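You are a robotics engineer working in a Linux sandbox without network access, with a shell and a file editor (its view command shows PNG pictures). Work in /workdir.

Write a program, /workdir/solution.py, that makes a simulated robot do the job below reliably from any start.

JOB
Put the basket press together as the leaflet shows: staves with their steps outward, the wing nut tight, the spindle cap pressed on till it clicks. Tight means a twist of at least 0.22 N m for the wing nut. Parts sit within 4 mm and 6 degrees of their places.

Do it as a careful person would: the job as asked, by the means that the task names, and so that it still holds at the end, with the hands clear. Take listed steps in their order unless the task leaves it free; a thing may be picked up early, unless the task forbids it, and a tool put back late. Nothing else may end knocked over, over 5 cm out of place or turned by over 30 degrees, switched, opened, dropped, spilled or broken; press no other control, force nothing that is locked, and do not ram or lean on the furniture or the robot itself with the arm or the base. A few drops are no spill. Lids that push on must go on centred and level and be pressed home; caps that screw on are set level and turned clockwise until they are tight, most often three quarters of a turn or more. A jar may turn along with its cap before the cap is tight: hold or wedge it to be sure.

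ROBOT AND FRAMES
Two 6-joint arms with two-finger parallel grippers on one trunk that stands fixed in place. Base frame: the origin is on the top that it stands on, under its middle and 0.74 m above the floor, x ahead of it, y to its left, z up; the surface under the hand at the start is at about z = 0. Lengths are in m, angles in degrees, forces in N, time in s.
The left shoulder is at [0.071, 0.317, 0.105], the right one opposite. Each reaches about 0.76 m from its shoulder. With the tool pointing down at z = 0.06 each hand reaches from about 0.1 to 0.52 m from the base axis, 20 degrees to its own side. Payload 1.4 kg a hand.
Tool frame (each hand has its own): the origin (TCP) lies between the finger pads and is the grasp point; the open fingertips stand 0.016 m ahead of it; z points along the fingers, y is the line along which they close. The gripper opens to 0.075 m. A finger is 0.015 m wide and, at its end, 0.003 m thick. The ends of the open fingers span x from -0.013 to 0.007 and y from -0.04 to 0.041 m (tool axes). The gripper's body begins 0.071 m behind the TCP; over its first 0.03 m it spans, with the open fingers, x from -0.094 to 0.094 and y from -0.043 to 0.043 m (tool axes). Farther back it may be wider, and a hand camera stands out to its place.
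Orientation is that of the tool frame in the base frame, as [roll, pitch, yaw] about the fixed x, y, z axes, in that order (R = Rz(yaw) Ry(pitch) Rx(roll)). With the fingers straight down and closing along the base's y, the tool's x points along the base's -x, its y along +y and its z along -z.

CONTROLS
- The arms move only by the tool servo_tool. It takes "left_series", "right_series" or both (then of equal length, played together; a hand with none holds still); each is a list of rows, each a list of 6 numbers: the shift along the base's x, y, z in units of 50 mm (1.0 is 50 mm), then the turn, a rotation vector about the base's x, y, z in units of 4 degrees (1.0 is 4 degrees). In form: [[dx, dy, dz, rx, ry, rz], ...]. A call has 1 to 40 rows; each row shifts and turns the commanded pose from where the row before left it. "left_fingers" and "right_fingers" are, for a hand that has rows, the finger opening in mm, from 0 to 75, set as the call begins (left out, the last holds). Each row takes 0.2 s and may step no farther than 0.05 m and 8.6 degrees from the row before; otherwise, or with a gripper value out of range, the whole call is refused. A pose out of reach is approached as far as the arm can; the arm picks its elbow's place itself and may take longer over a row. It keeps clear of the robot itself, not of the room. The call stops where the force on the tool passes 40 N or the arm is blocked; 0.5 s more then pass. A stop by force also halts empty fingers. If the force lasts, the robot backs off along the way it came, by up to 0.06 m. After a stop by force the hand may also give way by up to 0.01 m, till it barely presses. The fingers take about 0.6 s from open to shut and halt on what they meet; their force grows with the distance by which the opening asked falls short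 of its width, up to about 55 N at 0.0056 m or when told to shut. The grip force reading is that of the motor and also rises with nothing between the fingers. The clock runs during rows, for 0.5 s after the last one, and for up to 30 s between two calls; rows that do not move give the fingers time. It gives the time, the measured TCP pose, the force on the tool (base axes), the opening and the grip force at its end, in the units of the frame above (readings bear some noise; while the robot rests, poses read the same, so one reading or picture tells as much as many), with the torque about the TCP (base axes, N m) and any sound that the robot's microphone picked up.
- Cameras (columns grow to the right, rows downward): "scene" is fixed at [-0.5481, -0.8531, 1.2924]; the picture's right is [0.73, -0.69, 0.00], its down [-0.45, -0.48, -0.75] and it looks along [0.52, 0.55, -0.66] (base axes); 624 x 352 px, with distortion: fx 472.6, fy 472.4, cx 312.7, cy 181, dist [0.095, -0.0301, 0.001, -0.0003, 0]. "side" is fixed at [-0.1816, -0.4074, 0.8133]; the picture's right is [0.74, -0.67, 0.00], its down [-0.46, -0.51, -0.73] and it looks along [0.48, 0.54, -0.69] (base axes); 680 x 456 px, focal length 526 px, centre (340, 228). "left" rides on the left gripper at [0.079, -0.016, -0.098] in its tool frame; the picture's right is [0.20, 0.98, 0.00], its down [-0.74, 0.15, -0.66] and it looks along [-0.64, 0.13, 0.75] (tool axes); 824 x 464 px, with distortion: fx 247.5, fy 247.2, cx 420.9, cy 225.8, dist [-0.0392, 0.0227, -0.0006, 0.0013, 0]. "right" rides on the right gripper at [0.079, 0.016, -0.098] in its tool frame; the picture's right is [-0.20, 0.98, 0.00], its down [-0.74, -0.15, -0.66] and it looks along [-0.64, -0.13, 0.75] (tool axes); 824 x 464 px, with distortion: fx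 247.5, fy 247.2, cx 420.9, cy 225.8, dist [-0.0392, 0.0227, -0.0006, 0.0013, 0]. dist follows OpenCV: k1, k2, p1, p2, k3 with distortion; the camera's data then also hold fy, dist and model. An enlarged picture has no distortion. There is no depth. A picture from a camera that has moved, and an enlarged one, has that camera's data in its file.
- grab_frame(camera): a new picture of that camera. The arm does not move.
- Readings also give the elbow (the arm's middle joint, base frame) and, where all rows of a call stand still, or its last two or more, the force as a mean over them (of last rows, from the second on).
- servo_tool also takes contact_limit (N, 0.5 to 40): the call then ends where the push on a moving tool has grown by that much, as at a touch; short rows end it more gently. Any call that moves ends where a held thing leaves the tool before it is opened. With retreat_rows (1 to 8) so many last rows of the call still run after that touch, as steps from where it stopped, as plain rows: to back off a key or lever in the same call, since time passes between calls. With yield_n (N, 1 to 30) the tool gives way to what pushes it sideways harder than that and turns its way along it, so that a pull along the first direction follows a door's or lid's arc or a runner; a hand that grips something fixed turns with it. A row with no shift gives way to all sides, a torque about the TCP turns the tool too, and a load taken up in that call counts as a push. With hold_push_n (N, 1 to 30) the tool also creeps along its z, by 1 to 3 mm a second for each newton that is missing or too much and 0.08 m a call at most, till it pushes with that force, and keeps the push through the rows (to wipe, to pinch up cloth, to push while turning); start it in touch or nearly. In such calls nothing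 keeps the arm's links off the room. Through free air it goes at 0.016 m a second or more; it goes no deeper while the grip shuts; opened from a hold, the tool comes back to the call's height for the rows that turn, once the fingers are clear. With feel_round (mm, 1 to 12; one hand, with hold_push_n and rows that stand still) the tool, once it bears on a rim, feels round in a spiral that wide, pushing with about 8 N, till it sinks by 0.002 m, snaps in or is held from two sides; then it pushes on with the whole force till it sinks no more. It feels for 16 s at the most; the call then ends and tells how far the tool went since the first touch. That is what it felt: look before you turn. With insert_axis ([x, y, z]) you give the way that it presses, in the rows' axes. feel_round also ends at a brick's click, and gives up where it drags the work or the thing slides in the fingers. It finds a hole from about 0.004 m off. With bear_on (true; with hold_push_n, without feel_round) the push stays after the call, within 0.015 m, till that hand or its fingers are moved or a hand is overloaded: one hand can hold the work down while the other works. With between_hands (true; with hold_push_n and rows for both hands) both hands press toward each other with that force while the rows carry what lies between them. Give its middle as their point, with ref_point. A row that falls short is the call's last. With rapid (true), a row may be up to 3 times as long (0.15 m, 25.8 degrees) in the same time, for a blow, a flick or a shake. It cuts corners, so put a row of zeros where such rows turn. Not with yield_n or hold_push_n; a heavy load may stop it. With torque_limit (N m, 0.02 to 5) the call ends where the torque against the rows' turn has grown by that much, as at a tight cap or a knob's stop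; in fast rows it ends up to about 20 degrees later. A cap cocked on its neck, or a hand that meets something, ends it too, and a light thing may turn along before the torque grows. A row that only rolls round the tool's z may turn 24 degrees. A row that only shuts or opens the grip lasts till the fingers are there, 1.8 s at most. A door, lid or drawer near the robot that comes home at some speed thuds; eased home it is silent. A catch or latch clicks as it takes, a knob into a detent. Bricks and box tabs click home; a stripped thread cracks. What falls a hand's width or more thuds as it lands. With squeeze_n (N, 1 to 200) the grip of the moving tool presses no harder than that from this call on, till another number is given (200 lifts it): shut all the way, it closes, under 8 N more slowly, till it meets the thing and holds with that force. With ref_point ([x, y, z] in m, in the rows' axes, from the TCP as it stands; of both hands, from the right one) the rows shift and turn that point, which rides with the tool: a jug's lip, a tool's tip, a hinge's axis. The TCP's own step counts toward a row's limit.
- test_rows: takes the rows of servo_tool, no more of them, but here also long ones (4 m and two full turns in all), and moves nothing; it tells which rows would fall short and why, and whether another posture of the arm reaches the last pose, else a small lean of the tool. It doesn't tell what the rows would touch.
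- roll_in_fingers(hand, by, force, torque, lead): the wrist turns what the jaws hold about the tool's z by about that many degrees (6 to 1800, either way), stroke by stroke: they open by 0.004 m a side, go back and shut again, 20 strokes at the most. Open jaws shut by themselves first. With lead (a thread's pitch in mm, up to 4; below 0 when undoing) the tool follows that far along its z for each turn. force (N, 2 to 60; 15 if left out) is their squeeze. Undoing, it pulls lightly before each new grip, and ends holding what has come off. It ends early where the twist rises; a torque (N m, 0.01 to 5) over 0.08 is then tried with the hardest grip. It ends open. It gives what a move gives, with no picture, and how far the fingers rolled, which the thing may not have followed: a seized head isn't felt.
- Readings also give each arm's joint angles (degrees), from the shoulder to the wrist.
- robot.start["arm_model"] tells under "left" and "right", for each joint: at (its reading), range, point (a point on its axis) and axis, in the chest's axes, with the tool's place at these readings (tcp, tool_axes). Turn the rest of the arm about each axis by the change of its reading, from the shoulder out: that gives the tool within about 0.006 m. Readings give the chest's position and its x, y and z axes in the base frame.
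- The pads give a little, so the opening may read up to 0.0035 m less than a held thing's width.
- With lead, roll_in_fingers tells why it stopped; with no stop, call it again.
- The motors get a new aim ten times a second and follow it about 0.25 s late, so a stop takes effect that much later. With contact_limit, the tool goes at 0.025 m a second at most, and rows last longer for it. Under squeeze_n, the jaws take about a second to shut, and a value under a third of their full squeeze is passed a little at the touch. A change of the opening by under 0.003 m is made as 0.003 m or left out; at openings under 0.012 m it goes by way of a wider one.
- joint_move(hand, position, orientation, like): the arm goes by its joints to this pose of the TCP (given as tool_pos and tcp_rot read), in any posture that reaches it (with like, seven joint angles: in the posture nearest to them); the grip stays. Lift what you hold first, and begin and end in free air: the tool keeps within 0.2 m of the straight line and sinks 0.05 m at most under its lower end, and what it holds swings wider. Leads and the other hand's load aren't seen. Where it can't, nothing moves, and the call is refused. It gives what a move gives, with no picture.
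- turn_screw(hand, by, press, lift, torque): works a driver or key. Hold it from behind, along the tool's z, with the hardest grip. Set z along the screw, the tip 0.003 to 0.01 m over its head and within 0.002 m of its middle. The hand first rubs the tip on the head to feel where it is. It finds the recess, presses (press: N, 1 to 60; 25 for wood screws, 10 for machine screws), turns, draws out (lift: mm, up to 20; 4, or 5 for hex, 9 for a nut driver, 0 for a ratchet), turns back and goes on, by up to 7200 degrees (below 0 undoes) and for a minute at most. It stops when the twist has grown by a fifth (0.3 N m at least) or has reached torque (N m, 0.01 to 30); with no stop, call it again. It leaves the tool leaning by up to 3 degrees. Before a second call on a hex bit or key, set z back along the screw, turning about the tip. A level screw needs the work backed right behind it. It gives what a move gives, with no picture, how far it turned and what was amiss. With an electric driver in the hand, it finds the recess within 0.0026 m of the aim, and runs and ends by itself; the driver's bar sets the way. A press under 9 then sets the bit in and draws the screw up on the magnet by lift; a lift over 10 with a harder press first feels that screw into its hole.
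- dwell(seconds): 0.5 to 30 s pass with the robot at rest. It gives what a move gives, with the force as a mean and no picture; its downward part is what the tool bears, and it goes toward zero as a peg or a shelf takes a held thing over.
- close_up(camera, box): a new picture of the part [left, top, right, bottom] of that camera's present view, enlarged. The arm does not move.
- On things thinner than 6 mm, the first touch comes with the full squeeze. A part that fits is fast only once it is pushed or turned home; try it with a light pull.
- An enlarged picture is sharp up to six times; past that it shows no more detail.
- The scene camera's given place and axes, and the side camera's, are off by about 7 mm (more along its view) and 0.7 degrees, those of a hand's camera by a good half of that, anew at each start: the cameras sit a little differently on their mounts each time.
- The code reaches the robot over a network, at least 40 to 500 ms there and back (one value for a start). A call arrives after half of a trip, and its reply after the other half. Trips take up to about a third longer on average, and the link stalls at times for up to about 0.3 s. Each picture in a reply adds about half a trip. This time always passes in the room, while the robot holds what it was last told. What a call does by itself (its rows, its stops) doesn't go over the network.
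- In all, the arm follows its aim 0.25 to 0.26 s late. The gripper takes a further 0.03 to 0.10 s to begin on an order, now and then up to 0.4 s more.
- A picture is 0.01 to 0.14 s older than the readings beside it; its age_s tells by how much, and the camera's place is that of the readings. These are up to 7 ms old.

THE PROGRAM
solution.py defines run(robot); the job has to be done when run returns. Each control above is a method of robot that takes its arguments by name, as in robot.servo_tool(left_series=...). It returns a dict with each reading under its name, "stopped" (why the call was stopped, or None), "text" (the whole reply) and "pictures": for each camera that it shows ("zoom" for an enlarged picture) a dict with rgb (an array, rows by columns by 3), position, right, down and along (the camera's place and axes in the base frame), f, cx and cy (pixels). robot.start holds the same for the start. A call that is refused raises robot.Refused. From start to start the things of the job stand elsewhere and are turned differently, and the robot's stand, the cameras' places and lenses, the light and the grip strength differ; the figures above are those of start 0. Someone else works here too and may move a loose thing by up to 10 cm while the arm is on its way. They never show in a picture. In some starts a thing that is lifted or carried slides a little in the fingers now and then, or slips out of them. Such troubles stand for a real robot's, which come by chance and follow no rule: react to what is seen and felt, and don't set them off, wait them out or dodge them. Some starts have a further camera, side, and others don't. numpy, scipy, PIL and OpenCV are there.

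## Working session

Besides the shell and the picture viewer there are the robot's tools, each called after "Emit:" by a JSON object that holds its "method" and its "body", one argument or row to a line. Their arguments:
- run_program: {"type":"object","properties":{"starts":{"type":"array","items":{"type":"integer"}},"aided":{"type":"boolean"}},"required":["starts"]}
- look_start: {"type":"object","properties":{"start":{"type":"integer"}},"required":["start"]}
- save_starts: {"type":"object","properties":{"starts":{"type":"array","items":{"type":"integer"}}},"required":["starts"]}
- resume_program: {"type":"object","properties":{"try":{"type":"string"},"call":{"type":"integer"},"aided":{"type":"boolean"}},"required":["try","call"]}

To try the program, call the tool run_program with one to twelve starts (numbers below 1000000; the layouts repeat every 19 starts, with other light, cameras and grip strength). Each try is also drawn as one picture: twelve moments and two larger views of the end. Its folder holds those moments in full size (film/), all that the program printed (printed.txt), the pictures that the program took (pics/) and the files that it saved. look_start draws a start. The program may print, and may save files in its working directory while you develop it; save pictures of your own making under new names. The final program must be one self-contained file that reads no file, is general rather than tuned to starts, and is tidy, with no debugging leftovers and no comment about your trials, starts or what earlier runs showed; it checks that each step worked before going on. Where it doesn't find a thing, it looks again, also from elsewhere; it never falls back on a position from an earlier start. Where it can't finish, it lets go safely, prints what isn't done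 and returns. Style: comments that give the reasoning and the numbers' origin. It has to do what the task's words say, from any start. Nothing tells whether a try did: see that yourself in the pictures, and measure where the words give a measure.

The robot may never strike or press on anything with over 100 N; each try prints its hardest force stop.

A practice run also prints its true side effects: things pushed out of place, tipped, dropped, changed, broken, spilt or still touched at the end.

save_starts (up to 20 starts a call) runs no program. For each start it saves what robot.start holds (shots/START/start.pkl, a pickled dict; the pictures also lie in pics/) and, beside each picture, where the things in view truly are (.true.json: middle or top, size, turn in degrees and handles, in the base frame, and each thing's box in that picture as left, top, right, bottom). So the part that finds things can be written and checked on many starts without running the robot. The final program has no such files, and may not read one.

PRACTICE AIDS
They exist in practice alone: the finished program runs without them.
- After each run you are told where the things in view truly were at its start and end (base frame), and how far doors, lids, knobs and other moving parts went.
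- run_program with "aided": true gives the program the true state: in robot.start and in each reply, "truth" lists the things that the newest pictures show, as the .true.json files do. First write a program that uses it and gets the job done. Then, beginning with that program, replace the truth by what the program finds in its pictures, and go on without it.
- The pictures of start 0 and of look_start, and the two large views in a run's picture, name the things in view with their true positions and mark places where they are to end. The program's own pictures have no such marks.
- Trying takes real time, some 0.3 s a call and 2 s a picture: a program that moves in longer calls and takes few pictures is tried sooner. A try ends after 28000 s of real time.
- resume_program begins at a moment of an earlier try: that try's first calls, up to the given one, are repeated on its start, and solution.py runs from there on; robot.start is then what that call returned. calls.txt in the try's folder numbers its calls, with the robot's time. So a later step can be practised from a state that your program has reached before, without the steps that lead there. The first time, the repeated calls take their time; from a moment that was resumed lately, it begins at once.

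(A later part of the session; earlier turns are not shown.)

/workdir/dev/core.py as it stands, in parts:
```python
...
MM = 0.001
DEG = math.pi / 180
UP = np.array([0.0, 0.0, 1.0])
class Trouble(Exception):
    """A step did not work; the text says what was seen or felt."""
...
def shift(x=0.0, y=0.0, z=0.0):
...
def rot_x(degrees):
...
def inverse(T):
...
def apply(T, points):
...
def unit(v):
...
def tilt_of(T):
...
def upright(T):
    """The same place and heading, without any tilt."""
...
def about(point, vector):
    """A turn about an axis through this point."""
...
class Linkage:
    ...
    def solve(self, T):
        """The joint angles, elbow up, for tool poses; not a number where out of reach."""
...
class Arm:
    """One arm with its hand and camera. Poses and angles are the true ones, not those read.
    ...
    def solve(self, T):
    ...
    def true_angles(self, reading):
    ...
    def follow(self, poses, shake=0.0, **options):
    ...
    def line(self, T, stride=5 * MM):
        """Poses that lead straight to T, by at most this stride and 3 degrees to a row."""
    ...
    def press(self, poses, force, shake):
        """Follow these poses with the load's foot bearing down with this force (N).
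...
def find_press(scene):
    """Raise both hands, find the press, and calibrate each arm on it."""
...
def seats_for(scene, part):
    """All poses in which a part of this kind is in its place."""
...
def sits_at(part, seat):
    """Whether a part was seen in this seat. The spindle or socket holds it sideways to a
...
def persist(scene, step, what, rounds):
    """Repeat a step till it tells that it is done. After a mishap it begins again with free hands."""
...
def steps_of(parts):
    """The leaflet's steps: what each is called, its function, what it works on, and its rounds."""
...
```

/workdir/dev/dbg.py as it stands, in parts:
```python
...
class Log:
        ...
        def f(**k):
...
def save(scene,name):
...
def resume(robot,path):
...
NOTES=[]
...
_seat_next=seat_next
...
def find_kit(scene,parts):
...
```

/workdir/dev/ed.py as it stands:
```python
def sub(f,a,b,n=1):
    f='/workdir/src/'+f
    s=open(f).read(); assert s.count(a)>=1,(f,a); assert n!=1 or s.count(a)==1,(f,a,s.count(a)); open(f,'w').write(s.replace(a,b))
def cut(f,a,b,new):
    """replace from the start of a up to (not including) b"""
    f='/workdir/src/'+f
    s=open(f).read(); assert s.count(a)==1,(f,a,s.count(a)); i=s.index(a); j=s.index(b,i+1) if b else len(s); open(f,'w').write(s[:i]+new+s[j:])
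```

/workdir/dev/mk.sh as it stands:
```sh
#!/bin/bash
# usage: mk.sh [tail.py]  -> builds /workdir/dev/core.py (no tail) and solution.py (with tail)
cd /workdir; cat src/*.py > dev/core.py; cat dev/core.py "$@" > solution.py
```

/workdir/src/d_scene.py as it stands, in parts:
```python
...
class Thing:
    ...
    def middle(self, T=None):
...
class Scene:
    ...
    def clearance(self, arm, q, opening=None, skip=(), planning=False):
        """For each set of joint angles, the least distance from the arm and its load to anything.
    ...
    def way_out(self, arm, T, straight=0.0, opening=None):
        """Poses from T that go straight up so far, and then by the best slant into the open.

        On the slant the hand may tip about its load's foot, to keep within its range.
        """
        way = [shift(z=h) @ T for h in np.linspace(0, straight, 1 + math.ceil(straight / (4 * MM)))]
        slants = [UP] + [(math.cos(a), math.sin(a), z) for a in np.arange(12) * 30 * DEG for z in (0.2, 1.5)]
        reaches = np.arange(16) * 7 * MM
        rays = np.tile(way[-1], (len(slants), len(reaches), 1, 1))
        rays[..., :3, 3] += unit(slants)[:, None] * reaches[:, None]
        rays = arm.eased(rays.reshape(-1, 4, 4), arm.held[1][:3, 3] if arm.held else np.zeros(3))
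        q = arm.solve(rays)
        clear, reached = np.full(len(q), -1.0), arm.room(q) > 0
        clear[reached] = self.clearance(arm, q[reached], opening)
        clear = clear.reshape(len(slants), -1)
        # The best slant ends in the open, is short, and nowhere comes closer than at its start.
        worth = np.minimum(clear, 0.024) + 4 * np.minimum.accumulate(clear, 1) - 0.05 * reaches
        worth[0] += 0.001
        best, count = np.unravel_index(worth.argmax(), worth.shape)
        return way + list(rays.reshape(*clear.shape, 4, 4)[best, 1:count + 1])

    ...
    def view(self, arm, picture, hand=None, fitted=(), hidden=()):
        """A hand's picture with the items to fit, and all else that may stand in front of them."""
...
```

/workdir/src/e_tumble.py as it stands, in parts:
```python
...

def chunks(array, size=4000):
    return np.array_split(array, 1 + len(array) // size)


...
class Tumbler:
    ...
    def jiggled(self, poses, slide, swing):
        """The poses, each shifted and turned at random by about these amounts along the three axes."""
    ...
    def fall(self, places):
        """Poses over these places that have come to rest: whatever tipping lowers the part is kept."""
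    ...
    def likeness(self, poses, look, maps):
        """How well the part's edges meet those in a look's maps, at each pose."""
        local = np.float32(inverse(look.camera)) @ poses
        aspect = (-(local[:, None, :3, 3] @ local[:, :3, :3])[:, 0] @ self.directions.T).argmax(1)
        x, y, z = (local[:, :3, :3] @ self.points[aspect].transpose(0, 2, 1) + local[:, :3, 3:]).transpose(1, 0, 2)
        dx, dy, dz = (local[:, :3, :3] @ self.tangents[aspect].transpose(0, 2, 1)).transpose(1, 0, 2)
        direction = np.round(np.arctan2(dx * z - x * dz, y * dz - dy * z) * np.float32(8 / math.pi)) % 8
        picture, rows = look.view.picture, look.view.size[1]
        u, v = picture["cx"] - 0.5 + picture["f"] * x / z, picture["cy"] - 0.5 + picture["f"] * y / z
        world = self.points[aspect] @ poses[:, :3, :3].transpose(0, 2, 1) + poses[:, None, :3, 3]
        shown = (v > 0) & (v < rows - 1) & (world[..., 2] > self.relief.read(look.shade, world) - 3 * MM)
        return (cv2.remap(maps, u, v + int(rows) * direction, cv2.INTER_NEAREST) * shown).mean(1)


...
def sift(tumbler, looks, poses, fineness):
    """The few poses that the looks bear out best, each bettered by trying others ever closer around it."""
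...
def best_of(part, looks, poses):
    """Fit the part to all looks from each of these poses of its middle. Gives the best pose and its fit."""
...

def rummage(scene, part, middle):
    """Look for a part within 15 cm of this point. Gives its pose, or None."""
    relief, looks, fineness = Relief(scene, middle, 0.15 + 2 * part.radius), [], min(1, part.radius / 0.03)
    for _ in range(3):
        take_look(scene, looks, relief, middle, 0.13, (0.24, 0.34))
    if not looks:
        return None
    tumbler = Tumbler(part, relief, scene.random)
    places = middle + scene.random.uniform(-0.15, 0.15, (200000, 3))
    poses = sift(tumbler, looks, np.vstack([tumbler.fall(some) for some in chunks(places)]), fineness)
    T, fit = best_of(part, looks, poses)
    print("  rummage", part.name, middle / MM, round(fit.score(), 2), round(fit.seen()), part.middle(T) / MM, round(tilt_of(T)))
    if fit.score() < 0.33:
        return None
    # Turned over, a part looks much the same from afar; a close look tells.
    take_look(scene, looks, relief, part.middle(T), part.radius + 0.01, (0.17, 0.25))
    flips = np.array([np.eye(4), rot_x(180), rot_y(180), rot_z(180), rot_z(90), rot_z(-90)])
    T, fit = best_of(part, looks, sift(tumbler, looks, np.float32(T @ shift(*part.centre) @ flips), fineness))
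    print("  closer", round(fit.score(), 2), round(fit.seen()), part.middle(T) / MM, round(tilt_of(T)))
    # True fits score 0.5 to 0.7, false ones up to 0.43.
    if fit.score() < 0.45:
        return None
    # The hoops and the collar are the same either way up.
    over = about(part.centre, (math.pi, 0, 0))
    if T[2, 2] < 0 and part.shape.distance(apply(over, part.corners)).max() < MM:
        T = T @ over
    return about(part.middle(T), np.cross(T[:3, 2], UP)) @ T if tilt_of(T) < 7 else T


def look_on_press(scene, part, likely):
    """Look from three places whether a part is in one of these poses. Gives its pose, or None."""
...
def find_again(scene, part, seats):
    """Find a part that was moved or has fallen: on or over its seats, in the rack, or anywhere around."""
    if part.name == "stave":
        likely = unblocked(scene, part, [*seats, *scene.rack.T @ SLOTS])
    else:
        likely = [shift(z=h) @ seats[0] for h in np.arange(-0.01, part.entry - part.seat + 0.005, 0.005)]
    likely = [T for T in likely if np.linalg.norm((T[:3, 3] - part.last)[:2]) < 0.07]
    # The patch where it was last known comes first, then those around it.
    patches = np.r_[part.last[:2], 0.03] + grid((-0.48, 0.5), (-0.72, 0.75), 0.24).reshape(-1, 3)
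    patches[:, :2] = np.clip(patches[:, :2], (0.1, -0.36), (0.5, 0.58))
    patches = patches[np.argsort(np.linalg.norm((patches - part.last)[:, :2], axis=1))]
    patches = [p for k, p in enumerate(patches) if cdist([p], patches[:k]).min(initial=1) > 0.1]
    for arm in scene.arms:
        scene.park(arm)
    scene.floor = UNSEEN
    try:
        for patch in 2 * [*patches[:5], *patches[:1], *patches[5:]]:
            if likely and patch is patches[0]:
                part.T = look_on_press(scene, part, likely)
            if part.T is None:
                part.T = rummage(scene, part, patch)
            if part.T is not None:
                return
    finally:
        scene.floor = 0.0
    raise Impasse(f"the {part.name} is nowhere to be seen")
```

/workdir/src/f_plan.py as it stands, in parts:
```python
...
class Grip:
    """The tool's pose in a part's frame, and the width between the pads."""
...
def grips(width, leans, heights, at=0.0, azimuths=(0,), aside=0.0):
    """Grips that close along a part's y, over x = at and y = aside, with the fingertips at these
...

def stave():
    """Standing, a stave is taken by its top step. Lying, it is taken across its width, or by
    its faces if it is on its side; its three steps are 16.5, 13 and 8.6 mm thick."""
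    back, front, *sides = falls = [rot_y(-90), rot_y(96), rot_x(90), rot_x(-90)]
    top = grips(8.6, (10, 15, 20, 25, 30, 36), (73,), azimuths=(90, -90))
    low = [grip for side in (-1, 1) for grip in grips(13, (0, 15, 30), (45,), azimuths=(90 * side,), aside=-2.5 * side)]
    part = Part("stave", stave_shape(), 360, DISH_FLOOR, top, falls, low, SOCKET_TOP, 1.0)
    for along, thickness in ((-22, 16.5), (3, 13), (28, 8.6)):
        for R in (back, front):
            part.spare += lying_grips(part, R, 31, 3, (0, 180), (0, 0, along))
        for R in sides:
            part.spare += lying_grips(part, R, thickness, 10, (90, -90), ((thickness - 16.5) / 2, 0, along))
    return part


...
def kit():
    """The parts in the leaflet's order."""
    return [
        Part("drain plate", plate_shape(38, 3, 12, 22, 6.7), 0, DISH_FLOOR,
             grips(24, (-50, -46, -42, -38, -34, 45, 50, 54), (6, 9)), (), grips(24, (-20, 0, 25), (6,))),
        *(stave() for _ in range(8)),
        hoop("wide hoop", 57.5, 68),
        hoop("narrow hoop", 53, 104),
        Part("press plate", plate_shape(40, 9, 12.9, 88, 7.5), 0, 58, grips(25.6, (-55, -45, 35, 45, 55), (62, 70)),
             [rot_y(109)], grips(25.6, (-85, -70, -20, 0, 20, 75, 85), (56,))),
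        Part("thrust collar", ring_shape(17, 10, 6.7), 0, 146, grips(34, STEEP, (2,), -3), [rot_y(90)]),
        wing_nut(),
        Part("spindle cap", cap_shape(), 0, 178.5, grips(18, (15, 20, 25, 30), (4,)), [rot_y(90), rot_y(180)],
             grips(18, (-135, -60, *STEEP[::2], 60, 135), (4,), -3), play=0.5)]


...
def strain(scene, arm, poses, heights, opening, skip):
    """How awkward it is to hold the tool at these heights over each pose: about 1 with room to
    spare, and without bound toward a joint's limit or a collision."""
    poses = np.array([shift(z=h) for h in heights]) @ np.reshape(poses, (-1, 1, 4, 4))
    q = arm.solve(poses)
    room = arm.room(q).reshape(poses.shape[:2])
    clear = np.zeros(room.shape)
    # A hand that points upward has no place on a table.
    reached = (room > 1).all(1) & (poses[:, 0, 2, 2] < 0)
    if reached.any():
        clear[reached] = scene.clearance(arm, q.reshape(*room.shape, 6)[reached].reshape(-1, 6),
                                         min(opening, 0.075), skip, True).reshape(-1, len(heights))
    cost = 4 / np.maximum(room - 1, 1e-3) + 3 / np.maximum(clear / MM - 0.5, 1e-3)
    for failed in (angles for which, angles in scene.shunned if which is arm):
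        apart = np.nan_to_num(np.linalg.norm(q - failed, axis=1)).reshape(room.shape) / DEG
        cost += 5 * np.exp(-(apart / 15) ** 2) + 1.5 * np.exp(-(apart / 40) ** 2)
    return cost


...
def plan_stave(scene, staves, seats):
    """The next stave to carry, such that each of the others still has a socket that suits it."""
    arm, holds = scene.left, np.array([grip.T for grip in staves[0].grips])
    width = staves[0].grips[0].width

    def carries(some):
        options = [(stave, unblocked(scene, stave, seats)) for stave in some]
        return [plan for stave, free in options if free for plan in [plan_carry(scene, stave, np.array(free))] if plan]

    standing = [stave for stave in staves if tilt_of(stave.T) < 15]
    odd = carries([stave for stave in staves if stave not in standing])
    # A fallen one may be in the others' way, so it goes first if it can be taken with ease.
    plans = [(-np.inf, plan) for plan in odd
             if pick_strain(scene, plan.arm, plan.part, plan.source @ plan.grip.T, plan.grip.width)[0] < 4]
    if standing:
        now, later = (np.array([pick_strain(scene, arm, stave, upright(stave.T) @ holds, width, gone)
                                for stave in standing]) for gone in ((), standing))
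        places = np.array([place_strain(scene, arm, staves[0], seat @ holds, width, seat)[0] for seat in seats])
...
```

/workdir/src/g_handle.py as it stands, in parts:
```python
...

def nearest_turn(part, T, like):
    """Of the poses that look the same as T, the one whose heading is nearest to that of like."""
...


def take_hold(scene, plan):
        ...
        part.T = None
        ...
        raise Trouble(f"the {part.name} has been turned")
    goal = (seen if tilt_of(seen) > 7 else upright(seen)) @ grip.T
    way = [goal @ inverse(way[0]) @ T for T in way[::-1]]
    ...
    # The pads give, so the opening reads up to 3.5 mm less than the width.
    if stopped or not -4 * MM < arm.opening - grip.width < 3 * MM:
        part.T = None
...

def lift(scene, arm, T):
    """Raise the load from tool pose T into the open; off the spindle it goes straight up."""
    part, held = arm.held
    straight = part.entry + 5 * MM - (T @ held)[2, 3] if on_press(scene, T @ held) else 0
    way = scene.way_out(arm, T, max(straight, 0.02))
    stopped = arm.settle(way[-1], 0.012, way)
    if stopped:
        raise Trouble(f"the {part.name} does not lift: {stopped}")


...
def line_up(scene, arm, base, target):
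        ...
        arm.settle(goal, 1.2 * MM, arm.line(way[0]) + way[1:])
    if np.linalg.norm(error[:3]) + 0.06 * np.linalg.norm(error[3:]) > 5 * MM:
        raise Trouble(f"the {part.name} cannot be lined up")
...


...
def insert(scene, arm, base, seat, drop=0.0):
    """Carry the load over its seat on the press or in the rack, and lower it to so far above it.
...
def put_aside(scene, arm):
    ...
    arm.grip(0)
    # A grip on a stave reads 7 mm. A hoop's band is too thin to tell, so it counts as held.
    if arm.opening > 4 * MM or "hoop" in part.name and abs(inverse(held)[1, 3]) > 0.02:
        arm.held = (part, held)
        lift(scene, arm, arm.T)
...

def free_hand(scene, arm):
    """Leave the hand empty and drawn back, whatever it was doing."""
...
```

```bash
cd /workdir; cp -r src src_041; python - <<'E'
import sys;sys.path.insert(0,'dev')
from ed import *
sub('e_tumble.py','''def rummage(scene, part, middle):
    """Look for a part within 15 cm of this point. Gives its pose, or None."""
''','''def rummage(scene, part, middle, likely):
    """Look for a part within 15 cm of this point, or cocked near one of these poses. Gives its pose, or None."""
''')
sub('e_tumble.py','''    poses = sift(tumbler, looks, np.vstack([tumbler.fall(some) for some in chunks(places)]), fineness)
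    T, fit = best_of(part, looks, poses)
''','''    poses = [tumbler.fall(some) for some in chunks(places)]
    poses += [tumbler.jiggled(np.tile(np.float32(T @ shift(z=3 * MM)), (6000, 1, 1)), 3 * MM,
                              np.array((10, 10, 4)) * DEG) @ np.float32(shift(*part.centre)) for T in likely]
    T, fit = best_of(part, looks, sift(tumbler, looks, np.vstack(poses), fineness))
''')
sub('e_tumble.py','(0.17, 0.25)','(0.2, 0.3)')
sub('e_tumble.py','if tilt_of(T) < 7 else T','if tilt_of(T) < ASKEW else T')
sub('e_tumble.py','''            if likely and patch is patches[0]:
                part.T = look_on_press(scene, part, likely)
            if part.T is None:
                part.T = rummage(scene, part, patch)
''','''            near = likely if patch is patches[0] else []
            if near:
                part.T = look_on_press(scene, part, near)
            if part.T is None:
                part.T = rummage(scene, part, patch, near)
''')
sub('e_tumble.py','''def chunks(''','''# A part that is seen to tilt by fewer degrees than this counts as standing straight.
ASKEW = 4


def chunks(''')
sub('e_tumble.py','''        picture, rows = look.view.picture, look.view.size[1]
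''','''        picture, rows, z = look.view.picture, look.view.size[1], np.maximum(z, MM)
''')
sub('g_handle.py','tilt_of(seen) > 7','tilt_of(seen) > ASKEW')
sub('g_handle.py','''    if stopped or not -4 * MM < arm.opening - grip.width < 3 * MM:''','''    if stopped or not max(grip.width - 4 * MM, EMPTY) < arm.opening < grip.width + 3 * MM:''')
sub('g_handle.py','''    # A grip on a stave reads 7 mm. A hoop's band is too thin to tell, so it counts as held.
    if arm.opening > 4 * MM or "hoop" in part.name and abs(inverse(held)[1, 3]) > 0.02:
''','''    if arm.opening > EMPTY:
''')
sub('g_handle.py','''def nearest_turn(''','''# Shut on nothing the fingers read 0, and on a hoop's band, the thinnest thing, 2.7 mm.
EMPTY = 1.0 * MM


def nearest_turn(''')
sub('g_handle.py','''    way = scene.way_out(arm, T, max(straight, 0.02))
''','''    # What has rolled under something is drawn out sideways.
    low, high = scene.clearance(arm, arm.solve([T, shift(z=0.02) @ T]))
    way = scene.way_out(arm, T, max(straight, 3 * MM if high < min(low, 0) - 2 * MM else 0.02))
''')
sub('g_handle.py','np.linalg.norm(error[:3]) + 0.06 * np.linalg.norm(error[3:]) > 5 * MM','np.linalg.norm(error[:3] * (1, 1, 0.4)) + 0.06 * np.linalg.norm(error[3:]) > 5 * MM')
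sub('f_plan.py','upright(stave.T)','stave.T',0)
sub('f_plan.py','(poses[:, 0, 2, 2] < 0)','(poses[:, 0, 2, 2] < 0.1)')
sub('f_plan.py','''def stave():''','''def rim_grips(r, thickness):
    """Grips on a disc by its two faces, reaching 16 mm in from its edge."""
    return [Grip(shift(z=thickness / 2 * MM) @ rot_x(side) @ grip.T, grip.width)
            for grip in grips(thickness, (0,), (r - 16,)) for side in (-90, 90)]


def stave():''')
sub('f_plan.py','(), grips(24, (-20, 0, 25), (6,))),','(),\n             grips(24, (-20, 0, 25), (6,)) + rim_grips(38, 3)),')
sub('f_plan.py','75, 85), (56,))),','75, 85), (56,)) + rim_grips(40, 9)),')
sub('d_scene.py','''        On the slant the hand may tip about its load's foot, to keep within its range.
        """
        way = [shift(z=h) @ T for h in np.linspace(0, straight, 1 + math.ceil(straight / (4 * MM)))]
''','''        An empty hand with one finger over the other first backs off along its pads instead.
        On the slant the hand may tip about its load's foot, to keep within its range.
        """
        out = UP if arm.held else unit(UP - T[:3, 1] * T[2, 1] - T[:3, 2] * abs(T[2, 1]))
        way = [shift(*h * out) @ T for h in np.linspace(0, straight, 1 + math.ceil(straight / (4 * MM)))]
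''')
E
cat > dev/drop.py <<'E'

# ===== deliberate drops (practice only) =====
DROP={'when':None,'share':0,'in':None}
_play=Arm.play
def let_go(self,path,k):
    held,self.held=self.held,None;DROP['when']=None
    print(f'  [{LOG.n}] DROP',held[0].name,DROP['in'],(self.T@held[1])[:3,3]/MM);NOTES.append(f'D{LOG.n}{held[0].name[:5]}')
    _play(self,np.vstack([path[k:k+1],path[min(k+1,len(path)-1)]]),fingers=self.opening+.01);_play(self,np.repeat(self.true_angles(self.command),4,axis=0))
    self.held=held;raise Trouble(f'the {held[0].name} slipped in the fingers')
def play(self,path,shake=0.,fingers=None,**o):
    path=np.atleast_2d(path)
    if not(self.held and DROP['when'] and DROP['when']==DROP['in']): return _play(self,path,shake,fingers,**o)
    lo,hi={'lift':(5,14),'glide':(2,len(path)-1),'line':(3,12)}[DROP['when']];k=min(int(lo+DROP['share']*(hi-lo)),len(path)-1)
    _play(self,path[:k]);let_go(self,path,k)
Arm.play=play
def within(name,f):
    def g(*a,**k):
        old,DROP['in']=DROP['in'],name
        try: return f(*a,**k)
        finally: DROP['in']=old
    return g
lift=within('lift',lift);Arm.glide=within('glide',Arm.glide);line_up=within('line',line_up)
TRUTH={}
_pic=Arm.picture
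def picture(self,*a,**k):
    p=_pic(self,*a,**k)
    for t in LOG.last.get('truth') or (): TRUTH[(t['name'],tuple(t['centre']))]=t
    return p
Arm.picture=picture
_find=find_again
def find_again(scene,part,seats):
    TRUTH.clear();W=scene.press.T@shift(-.35,-.15)
    try: _find(scene,part,seats)
    finally:
        ts=[(np.round(apply(W,t['centre'])/MM),t['tilt'],t['yaw']) for t in TRUTH.values() if t['name'].endswith(part.name) and t['centre'] and all(np.linalg.norm(apply(W,t['centre'])-o.middle())>.004 for o in scene.placed(part) if o.name==part.name)]
        print('  TRUE',ts,'FOUND',None if part.T is None else (np.round(part.middle()/MM),round(tilt_of(part.T))))
        if part.T is not None: save(scene,'found')
def campaign(scene,rg,shares,first=0):
    """run the job, dropping parts on purpose; go on past what cannot be recovered"""
    for name,step,what,rounds in steps_of(scene.parts)[first:]:
        if step is screw_nut: what.T=shift(z=-.0105)@what.T;return
        count=[0]
        def dropping(scene,what):
            armed=count[0]<=0 and rg.uniform()<shares(what[0].name)
            DROP.update(when=rg.choice(['lift','glide','line'],p=(.35,.55,.1)) if armed else None,share=rg.uniform())
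            placed=lambda:sum(p.T is not None and any(sits_at(p,S) for S in seats_for(scene,p)) for p in what);n=placed()
            try: return step(scene,what)
            finally:
                if armed and DROP['when'] is None: count[0]=1
                elif placed()>n: count[0]=0
                DROP['when']=None
        for _ in range(3):
            try: persist(scene,dropping,what,rounds+10);break
            except Trouble:
                NOTES.append('LOST '+name[12:]);print('LOST',name)
                for a in scene.arms: free_hand(scene,a)
                if len(what)==1 and 'hoop' not in name and 'drain' not in name: return
                what=[p for p in what if p.T is not None and tilt_of(p.T)<4];count[0]=0
                if len(what)<2: break
def finish(): print(' '*2500,f'{LOG.t:.0f}s cpu {time.process_time():.0f}',[n for n in NOTES if 'slipped' not in n][:24])
E
cat > dev/x4.py <<'E'
@guarded
def run(robot):
    global LOG
    LOG=robot=Log(robot);scene,parts=Scene(robot),kit();rg=np.random.default_rng(int(abs(robot.start['left_tool_pos'][0])*1e4)+int(robot.start['right_tool_pos'][0]*1e4))
    find_press(scene);find_kit(scene,parts)
    campaign(scene,rg,lambda name:.6 if name=='stave' else .7)
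E
cat > dev/x1.py <<'E'
@guarded
def run(robot):
    scene=resume(robot,'041_start102/state_stave_235.pkl')
    for _ in range(2): print(_seat_next(scene,scene.parts[1:9]))
E
dev/mk.sh dev/dbg.py dev/drop.py dev/x1.py; python -c "import solution"; ls runs/041_start96 | grep state_press
```

```text
state_pressplate_560.pkl
state_pressplate_566.pkl
state_pressplate_594.pkl
state_pressplate_610.pkl
state_pressplate_628.pkl
state_pressplate_644.pkl
state_pressplate_662.pkl
state_pressplate_680.pkl
state_pressplate_700.pkl
state_pressplate_718.pkl
state_pressplate_748.pkl
state_pressplate_768.pkl
state_pressplate_784.pkl
state_pressplate_800.pkl
```

Emit:
{"method": "resume_program", "body": {
  "try": "041_start102",
  "call": 235,
  "aided": true
}}

```text
start 102: the program ran to its end; ended at 693 s after 70 calls; force stops 0; side effects: none; picture: runs/042_start102/film.png
truly, at the start (base frame, m): drain plate middle [0.139, -0.143, 0.011], turned -100.0 degrees; beech stave middle [0.339, 0.455, 0.054], turned 89.0 degrees; beech stave middle [0.337, 0.393, 0.053], turned 89.0 degrees; beech stave middle [0.335, 0.331, 0.053], turned 89.0 degrees; beech stave middle [0.334, 0.269, 0.053], turned 89.0 degrees; beech stave middle [0.415, 0.454, 0.053], turned -91.0 degrees; beech stave middle [0.413, 0.392, 0.053], turned -91.0 degrees; beech stave middle [0.412, 0.33, 0.053], turned -91.0 degrees; beech stave middle [0.411, 0.268, 0.053], turned -91.0 degrees; wide hoop middle [0.24, 0.003, 0.007], turned -94.0 degrees; narrow hoop middle [0.412, -0.01, 0.007], turned -101.0 degrees; press plate middle [0.357, -0.239, 0.044], turned -92.0 degrees; thrust collar middle [0.122, 0.225, 0.005], turned -50.0 degrees; wing nut middle [0.152, 0.293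, 0.013], turned -92.0 degrees; tea light middle [0.41, -0.59, 0.028], turned 114.0 degrees; tea light middle [0.36, -0.59, 0.028], turned -122.0 degrees
truly, at the end (base frame, m): drain plate middle [0.35, 0.15, 0.047], turned 73.0 degrees; beech stave middle [0.337, 0.445, 0.057], turned 91.0 degrees; beech stave middle [0.338, 0.386, 0.071], turned 91.0 degrees; beech stave middle [0.402, 0.15, 0.084], turned -90.0 degrees; beech stave middle [0.35, 0.098, 0.084], turned 180.0 degrees; beech stave middle [0.415, 0.448, 0.057], turned -89.0 degrees; beech stave middle [0.416, 0.388, 0.071], turned -89.0 degrees; beech stave middle [0.313, 0.112, 0.083], turned 135.0 degrees; beech stave middle [0.416, 0.267, 0.1], turned -89.0 degrees; wide hoop middle [0.24, 0.003, 0.007], turned -94.0 degrees; narrow hoop middle [0.412, -0.01, 0.007], turned -101.0 degrees; press plate middle [0.357, -0.239, 0.044], turned -92.0 degrees; thrust collar middle [0.122, 0.225, 0.005], turned -50.0 degrees; wing nut middle [0.152, 0.293, 0.013], turned -92.0 degrees; spindle cap middle [0.375, 0.528, 0.011], turned -52.0 degrees; stave holder middle [0.378, 0.343, 0.036], turned -89.0 degrees
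                                                                                                                                                                                                                                                                                                                                                                                                                                                                                                                                                                                                                                                                                                                                                                                                                                                                                                                                                                                                                                                                                                                                                                                                                                                                                                                                                                                                                                                                                                                                                                                                                                                                                                                                                                                                                                                                                                                                                                                                                                                                                                                                                                                                                                                                                                                                                                                                                                                      693s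 cpu 35 ['305:fingers did not close on the stave: the widt', "EXC Trouble('the fingers did not close on the stave: the width is wrong')"]
```

```bash
cd /workdir/runs; cut -c1-170 042_start102/printed.txt | head -60
```

```text
  on press stave 0.25 536 [333.69 267.17   8.43]
  on press stave 0.42 489 [331.43 268.98   7.22]
  on press stave 0.22 556 [333.41 268.75   7.44]
   best of [(529, 10), (529, 10), (529, 10), (529, 10), (529, 10), (529, 10), (529, 10), (529, 10), (529, 10), (529, 10), (528, 10), (528, 10)]
  rummage stave [326.79 271.42  30.  ] 0.62 1416 [324.13 264.45  60.12] 10
   best of [(677, 10), (188, 10), (34, 170), (27, 169), (-100, 9), (-215, 18)]
  closer 0.59 1976 [323.93 264.4   60.06] 10
  TRUE [(array([323., 264.,  58.]), 10, 89.0)] FOUND (array([324., 264.,  60.]), 10)
saved found 261
[261 582s] plan stave left lean 30 strain 0.8 drop 0 yaws 179 -90  cpu 28
  inspect stave 0.7 393 [-0.51 -0.53 -1.29 -0.33  0.31  0.19]
  gripped stave 7.4 [-0.23  0.11 -0.08 -0.14  0.11  0.28]
  load 0.31 [ 0.56  0.77  0.28  0.25  0.1  -0.13] 0.63 [  0.43   0.91   1.39  -0.27 -10.67   0.83]
  base 0.57 1686 [-0.46  0.51 -0.62  0.18 -0.11 -0.05]
  error [-30.92  18.23 -45.13  -0.99  11.44   1.2 ]
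  load 0.62 [ 0.1  -0.03 -0.19  0.12 -0.1   0.29] 0.62 [ 0.16 -0.08 -0.34  0.14 -0.12  0.43]
  base 0.54 1737 [ 0.31 -0.26 -0.57  0.13  0.07 -0.04]
  error [ 1.7  -0.1  -0.09 -0.21 -0.23  0.39]
  load 0.61 [ 0.12 -0.04 -0.18  0.11 -0.11  0.24] 0.61 [ 0.29 -0.09 -0.47  0.1  -0.22  0.31]
  base 0.55 1738 [ 0.44 -0.61 -0.32  0.2   0.05  0.03]
  error [-0.65  0.37 -0.27  0.03  0.1   0.19]
  down 8.0 [-0.02  0.08  1.08 -0.12 -0.1   0.07] [-0.1 -1.1 -0.3]
  down 16.0 [ 0.02 -0.3   0.87 -0.12 -0.11  0.17] [ 0.9  0.2 -0.2]
  down 23.7 [ 0.01 -0.76  4.44 -0.31 -0.29 -0.  ] [-0.2  0.1  2.9]
  left -0.3
  inspect stave 0.63 381 [-0.07 -0.43 -0.12  0.03  0.02 -0.1 ]
  released stave [-0.07 -0.43 -0.12  0.03  0.02 -0.1 ]
False
[295 670s] plan stave left lean 36 strain 0.9 drop 0 yaws 179 45  cpu 34
  inspect stave 0.41 538 [ -0.85 -10.     0.57  -0.41   0.59   6.22]
  gripped stave 12.0 [-0.31  0.06 -0.    0.05 -0.12  0.24]
  [305] TROUBLE the fingers did not close on the stave: the width is wrong
Traceback (most recent call last):
  File "solution.py", line 2826, in run
    try: f(robot)
         ~^^^^^^^
  File "solution.py", line 2897, in run
    for _ in range(2): print(_seat_next(scene,scene.parts[1:9]))
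                             ~~~~~~~~~~^^^^^^^^^^^^^^^^^^^^^^^^
  File "solution.py", line 2667, in seat_next
    lift(scene, arm, take_hold(scene, plan))
                     ~~~~~~~~~^^^^^^^^^^^^^
  File "solution.py", line 2269, in take_hold
    raise Trouble(f"the fingers did not close on the {part.name}: {stopped or 'the width is wrong'}")
<run_path>.Trouble: the fingers did not close on the stave: the width is wrong
                                                                                                                                                                          
```

View /workdir/runs/042_start102/film.png

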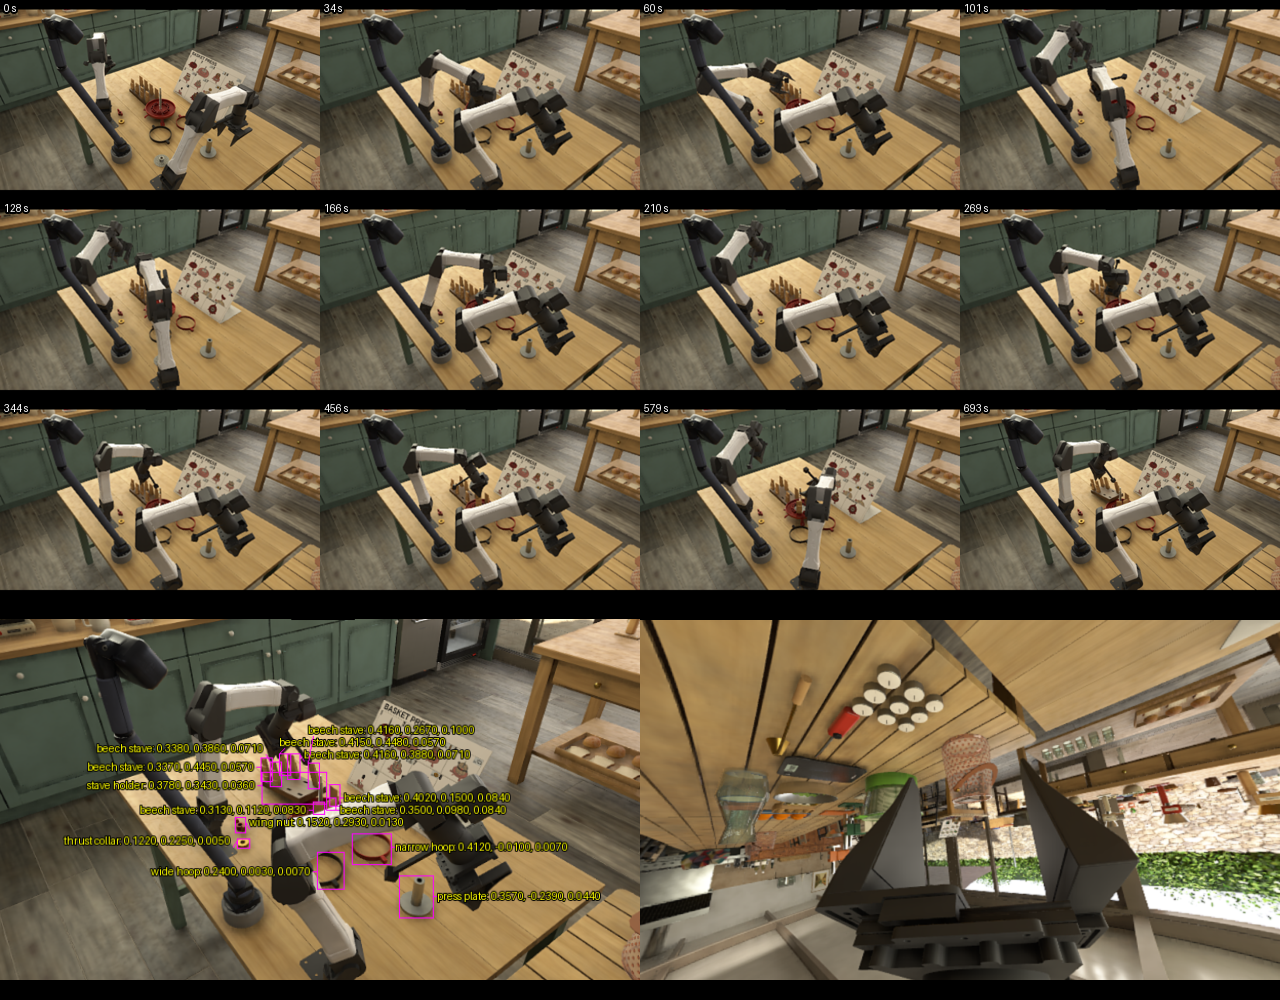

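```bash
cd /workdir/runs/042_start102; ls film pics | tr '\n' ' ' | cut -c1-1500; sed -n '258,285p' calls.txt | cut -c1-60; ls v0*.jpg | tail -22 | tr '\n' ' '
```

```text
film: 00_0s.png 01_34s.png 02_60s.png 03_101s.png 04_128s.png 05_166s.png 06_210s.png 07_269s.png 08_344s.png 09_456s.png 10_579s.png 11_693s.png  pics: 279_zoom.json 279_zoom.png 280_zoom.json 280_zoom.png 283_zoom.json 283_zoom.png 284_zoom.json 284_zoom.png 288_zoom.json 288_zoom.png 289_zoom.json 289_zoom.png 292_zoom.json 292_zoom.png 295_zoom.json 295_zoom.png 300_zoom.json 300_zoom.png 304_zoom.json 304_zoom.png 310_zoom.json 310_zoom.png 322_zoom.json 322_zoom.png 329_zoom.json 329_zoom.png 331_zoom.json 331_zoom.png 339_zoom.json 339_zoom.png 345_zoom.json 345_zoom.png 
258 559.8 s close_up
259 579.1 s test_rows
260 581.7 s servo_tool
261 581.8 s close_up
262 584.3 s test_rows
263 589.1 s servo_tool
264 590.9 s servo_tool
265 591.1 s test_rows
266 595.9 s servo_tool
267 596.0 s close_up
268 596.5 s test_rows
269 601.5 s servo_tool
270 604.7 s servo_tool
271 608.3 s servo_tool
272 610.1 s servo_tool
273 615.6 s servo_tool
274 618.8 s servo_tool
275 622.0 s servo_tool
276 622.6 s test_rows
277 629.4 s servo_tool
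278 629.5 s close_up
279 636.2 s servo_tool
280 639.4 s servo_tool
281 642.6 s servo_tool
282 645.8 s servo_tool
283 649.0 s servo_tool
284 649.1 s close_up
285 654.0 s servo_tool
v0238_001.jpg v0239_002.jpg v0242_003.jpg v0243_004.jpg v0246_005.jpg v0247_006.jpg v0267_007.jpg v0278_008.jpg v0278_009.jpg v0278_010.jpg v0284_011.jpg v0284_012.jpg v0284_013.jpg v0286_014.jpg v0286_015.jpg v0286_016.jpg v0294_017.jpg v0299_018.jpg 
```

```bash
cd /workdir/runs/042_start102; python - <<'E'
import cv2,numpy as np,pickle
ims=[cv2.imread(f) for f in ('v0267_007.jpg','v0278_009.jpg','v0284_012.jpg','v0299_018.jpg')]
ims=[cv2.resize(i,(700,394)) for i in ims]
cv2.imwrite('/workdir/pics/m.png',np.vstack([np.hstack(ims[:2]),np.hstack(ims[2:])]))
E
sed -n '1,3p' calls.txt; ls; 
```

```text
1 3.5 s servo_tool
2 6.9 s servo_tool
3 7.0 s test_rows
calls.txt
film
film.png
pics
printed.txt
solution.py
state_found_261.pkl
v0238_001.jpg
v0239_002.jpg
v0242_003.jpg
v0243_004.jpg
v0246_005.jpg
v0247_006.jpg
v0267_007.jpg
v0278_008.jpg
v0278_009.jpg
v0278_010.jpg
v0284_011.jpg
v0284_012.jpg
v0284_013.jpg
v0286_014.jpg
v0286_015.jpg
v0286_016.jpg
v0294_017.jpg
v0299_018.jpg
wide_250.pkl
wide_253.pkl
wide_258.pkl
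wide_261.pkl
```

View /workdir/pics/m.png

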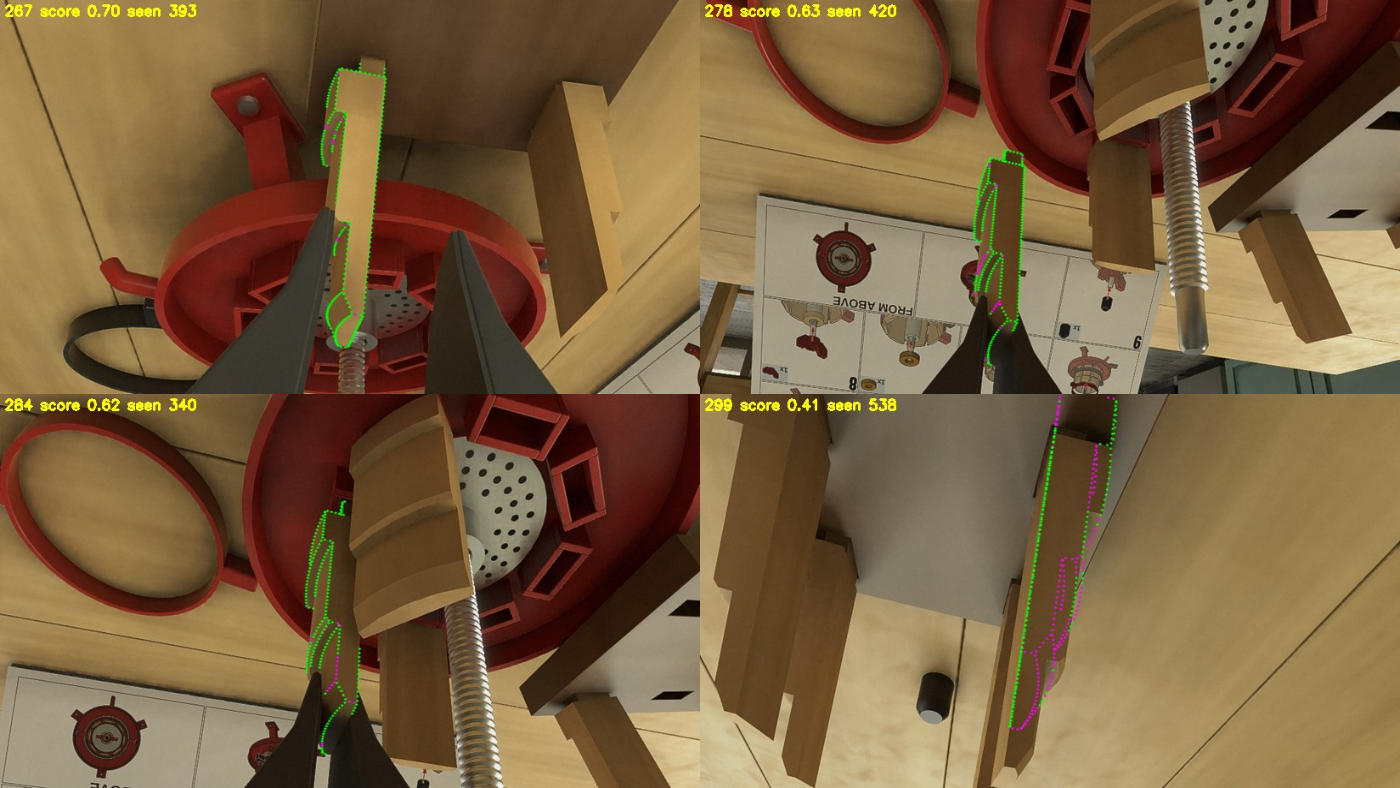

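```bash
cd /workdir; python - <<'E'
import sys;sys.path.insert(0,'dev')
from ed import *
sub('g_handle.py','''    part, held = arm.held
    straight = part.entry''','''    part, held = arm.held
    if part.name == "stave" and ASKEW < tilt_of(T @ held) < 25:
        # Leaning in its slot, a stave is wedged and would take the rack along.
        T = about(apply(T @ held, (0, 0, 5 * MM)), np.cross((T @ held)[:3, 2], UP)) @ T
        arm.follow(arm.line(T) + [T] * 6, 1.5)
    straight = part.entry''')
E
dev/mk.sh dev/dbg.py dev/drop.py dev/x1.py
```

```text
(no output)
```

Emit:
{"method": "resume_program", "body": {
  "try": "041_start102",
  "call": 235,
  "aided": true
}}

```text
start 102: the program ran to its end; ended at 829 s after 122 calls; force stops 0; side effects: none; picture: runs/043_start102/film.png
truly, at the start (base frame, m): drain plate middle [0.139, -0.143, 0.011], turned -100.0 degrees; beech stave middle [0.339, 0.455, 0.054], turned 89.0 degrees; beech stave middle [0.337, 0.393, 0.053], turned 89.0 degrees; beech stave middle [0.335, 0.331, 0.053], turned 89.0 degrees; beech stave middle [0.334, 0.269, 0.053], turned 89.0 degrees; beech stave middle [0.415, 0.454, 0.053], turned -91.0 degrees; beech stave middle [0.413, 0.392, 0.053], turned -91.0 degrees; beech stave middle [0.412, 0.33, 0.053], turned -91.0 degrees; beech stave middle [0.411, 0.268, 0.053], turned -91.0 degrees; wide hoop middle [0.24, 0.003, 0.007], turned -94.0 degrees; narrow hoop middle [0.412, -0.01, 0.007], turned -101.0 degrees; press plate middle [0.357, -0.239, 0.044], turned -92.0 degrees; thrust collar middle [0.122, 0.225, 0.005], turned -50.0 degrees; wing nut middle [0.152, 0.293, 0.013], turned -92.0 degrees; tea light middle [0.41, -0.59, 0.028], turned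 114.0 degrees; tea light middle [0.36, -0.59, 0.028], turned -122.0 degrees
truly, at the end (base frame, m): drain plate middle [0.35, 0.15, 0.047], turned 73.0 degrees; beech stave middle [0.339, 0.455, 0.054], turned 89.0 degrees; beech stave middle [0.387, 0.186, 0.084], turned -45.0 degrees; beech stave middle [0.402, 0.15, 0.084], turned -90.0 degrees; beech stave middle [0.35, 0.098, 0.084], turned 179.0 degrees; beech stave middle [0.415, 0.454, 0.053], turned -91.0 degrees; beech stave middle [0.413, 0.392, 0.053], turned -91.0 degrees; beech stave middle [0.313, 0.113, 0.083], turned 135.0 degrees; beech stave middle [0.411, 0.268, 0.053], turned -91.0 degrees; wide hoop middle [0.24, 0.003, 0.007], turned -94.0 degrees; narrow hoop middle [0.412, -0.01, 0.007], turned -101.0 degrees; press plate middle [0.357, -0.239, 0.044], turned -92.0 degrees; thrust collar middle [0.122, 0.225, 0.005], turned -50.0 degrees; wing nut middle [0.152, 0.293, 0.013], turned -92.0 degrees; stave holder middle [0.374, 0.361, 0.01], turned -91.0 degrees; tea light middle [0.31, -0.59, 0.028], turned 153.0 degrees
                                                                                                                                                                                                                                                                                                                                                                                                                                                                                                                                                                                                                                                                                                                                                                                                                                                                                                                                                                                                                                                                                                                                                                                                                                                                                                                            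                                                                                                                                                                                                                                                                                                                                                                                                                                                                                                                                                                                                                                                                                                                                                                                                                                                                                                                                                                                                                                                                                                                                                                                                                                                         829s cpu 37 []
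```

```bash
cd /workdir; cut -c1-170 runs/043_start102/printed.txt | sed -n '9,32p'; cat > dev/x1.py <<'E'
@guarded
def run(robot):
    scene=resume(robot,'041_start96/state_pressplate_594.pkl')
    persist(scene,seat_next,scene.parts[11:12],6)
E
dev/mk.sh dev/dbg.py dev/drop.py dev/x1.py
```

```text
saved found 261
[261 581s] plan stave left lean 30 strain 0.8 drop 0 yaws 179 -90  cpu 26
  inspect stave 0.73 358 [ 0.83 -0.4  -0.82 -0.23  0.14  0.14]
  gripped stave 7.4 [-1.58 -0.29 -0.17  0.02  0.47  0.51]
  load 0.59 [ 1.07  0.88  0.8  -0.4  -0.11  0.94] 0.6 [ 0.93  0.87  1.1  -0.28 -0.01  1.14]
  base 0.65 1671 [-0.2   0.06 -0.46  0.09 -0.06 -0.1 ]
  error [-11.84  19.1  -37.42  -0.11   0.35   0.96]
  load 0.61 [ 1.06  0.88  0.82 -0.23 -0.14  1.09] 0.63 [ 0.97  0.84  0.99 -0.1  -0.11  1.36]
  base 0.62 1743 [ 0.35 -0.31 -0.58  0.14  0.05 -0.03]
  error [ 0.54  0.3  -0.87  0.01  0.    0.44]
  down 8.0 [ 1.81 -1.38  5.19 -0.53 -0.69  0.04] [-1.5  0.1  1.2]
  dab [0. 0.] [-3.58  2.11 -0.11  0.27  0.36  0.12] [-0.4  0.5  2. ]
  dab [1.3 0. ] [-1.37  0.35 -1.65  0.1   0.47  0.13] [ 0.2 -1.2  2.3]
  dab [0.65 1.13] [-1.75  1.16 -0.15  0.18  0.27  0.07] [0.3 0.3 3.3]
  dab [-0.65  1.13] [-3.71  3.05 -0.2   0.18  0.36  0.17] [-0.5  0.2  2.6]
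  dab [-1.3  0. ] [-4.23  1.3  -0.21  0.19  0.46  0.18] [-0.6  0.2  1.9]
  dab [-0.65 -1.13] [-2.2  -0.56 -0.96  0.02  0.26  0.27] [ 2.1 -0.5  1.8]
  dab [ 0.65 -1.13] [-2.31 -0.43 -1.24  0.28  0.46  0.13] [-0.2  1.   0.6]
  dab [2.6 0. ] [-1.65  0.34 -1.44  0.1   0.58  0.03] [ 0.3  0.2 -0.6]
  dab [1.99 1.67] [-1.3   2.58 -0.54  0.09  0.28  0.12] [-0.4  0.7  2.1]
  dab [0.45 2.56] [-2.63  3.33 -0.41  0.18  0.37  0.17] [ 0.4 -0.1  1.7]
  dab [-1.3   2.25] [-3.26  3.44 -0.51  0.17  0.27  0.17] [ 0.5 -0.8  3. ]
  dab [-2.44  0.89] [-6.21  3.61 -0.53  0.45  0.75  0.03] [-0.7 -0.4  1.9]
  dab [-2.44 -0.89] [-5.42  0.83 -0.31  0.2   0.35  0.17] [ 0.4 -1.5  2.5]
```

Emit:
{"method": "resume_program", "body": {
  "try": "041_start96",
  "call": 594,
  "aided": true
}}

```text
start 96: the program ran to its end; ended at 1761 s after 141 calls; force stops 0; side effects: none; picture: runs/044_start96/film.png
truly, at the start (base frame, m): drain plate middle [0.246, -0.188, 0.011], turned -89.0 degrees; beech stave middle [0.335, 0.559, 0.053], turned 84.0 degrees; beech stave middle [0.329, 0.498, 0.053], turned 84.0 degrees; beech stave middle [0.322, 0.436, 0.053], turned 84.0 degrees; beech stave middle [0.316, 0.374, 0.053], turned 84.0 degrees; beech stave middle [0.412, 0.551, 0.053], turned -96.0 degrees; beech stave middle [0.405, 0.49, 0.053], turned -96.0 degrees; beech stave middle [0.399, 0.428, 0.053], turned -96.0 degrees; beech stave middle [0.392, 0.366, 0.053], turned -96.0 degrees; wide hoop middle [0.232, 0.025, 0.007], turned -110.0 degrees; narrow hoop middle [0.416, 0.005, 0.007], turned -111.0 degrees; press plate middle [0.387, -0.268, 0.044], turned -109.0 degrees; thrust collar middle [0.185, 0.211, 0.005], turned -54.0 degrees; wing nut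 middle [0.196, 0.33, 0.013], turned -121.0 degrees; spindle cap middle [0.132, 0.461, 0.011], turned -59.0 degrees; stave holder middle [0.364, 0.463, 0.01], turned -96.0 degrees
truly, at the end (base frame, m): drain plate middle [0.35, 0.15, 0.047], turned -39.0 degrees; beech stave middle [0.313, 0.187, 0.084], turned 45.0 degrees; beech stave middle [0.35, 0.202, 0.083], turned 0.0 degrees; beech stave middle [0.387, 0.187, 0.083], turned -45.0 degrees; beech stave middle [0.402, 0.15, 0.084], turned -90.0 degrees; beech stave middle [0.387, 0.114, 0.084], turned -135.0 degrees; beech stave middle [0.298, 0.15, 0.084], turned 90.0 degrees; beech stave middle [0.35, 0.099, 0.084], turned 180.0 degrees; beech stave middle [0.314, 0.114, 0.084], turned 135.0 degrees; wide hoop middle [0.35, 0.15, 0.075], turned -90.0 degrees; narrow hoop middle [0.35, 0.151, 0.111], turned -90.0 degrees; press plate middle [0.35, 0.15, 0.102], turned 171.0 degrees; thrust collar middle [0.185, 0.211, 0.005], turned -54.0 degrees; wing nut middle [0.196, 0.33, 0.013], turned -121.0 degrees; spindle cap middle [0.132, 0.461, 0.011], turned -59.0 degrees; tea light middle [0.31, -0.59, 0.028], turned 153.0 degrees
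                                                                                                                                                                                                                                                                                                                                                                                                                                                                                                                                                                                                                                                                                                                                                                                                                                                                                                                                                                                                                                                                                                                                                                                                                                                                                                                                                                                                                                                                                                                                                                                                                                                                                                                                                                                                                                                                                                                                                                                                                                                                                                                                                                                                                                                                                                                                                                                                                                                                                                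                                                    1761s cpu 45 ['668:left arm finds no free way']
```

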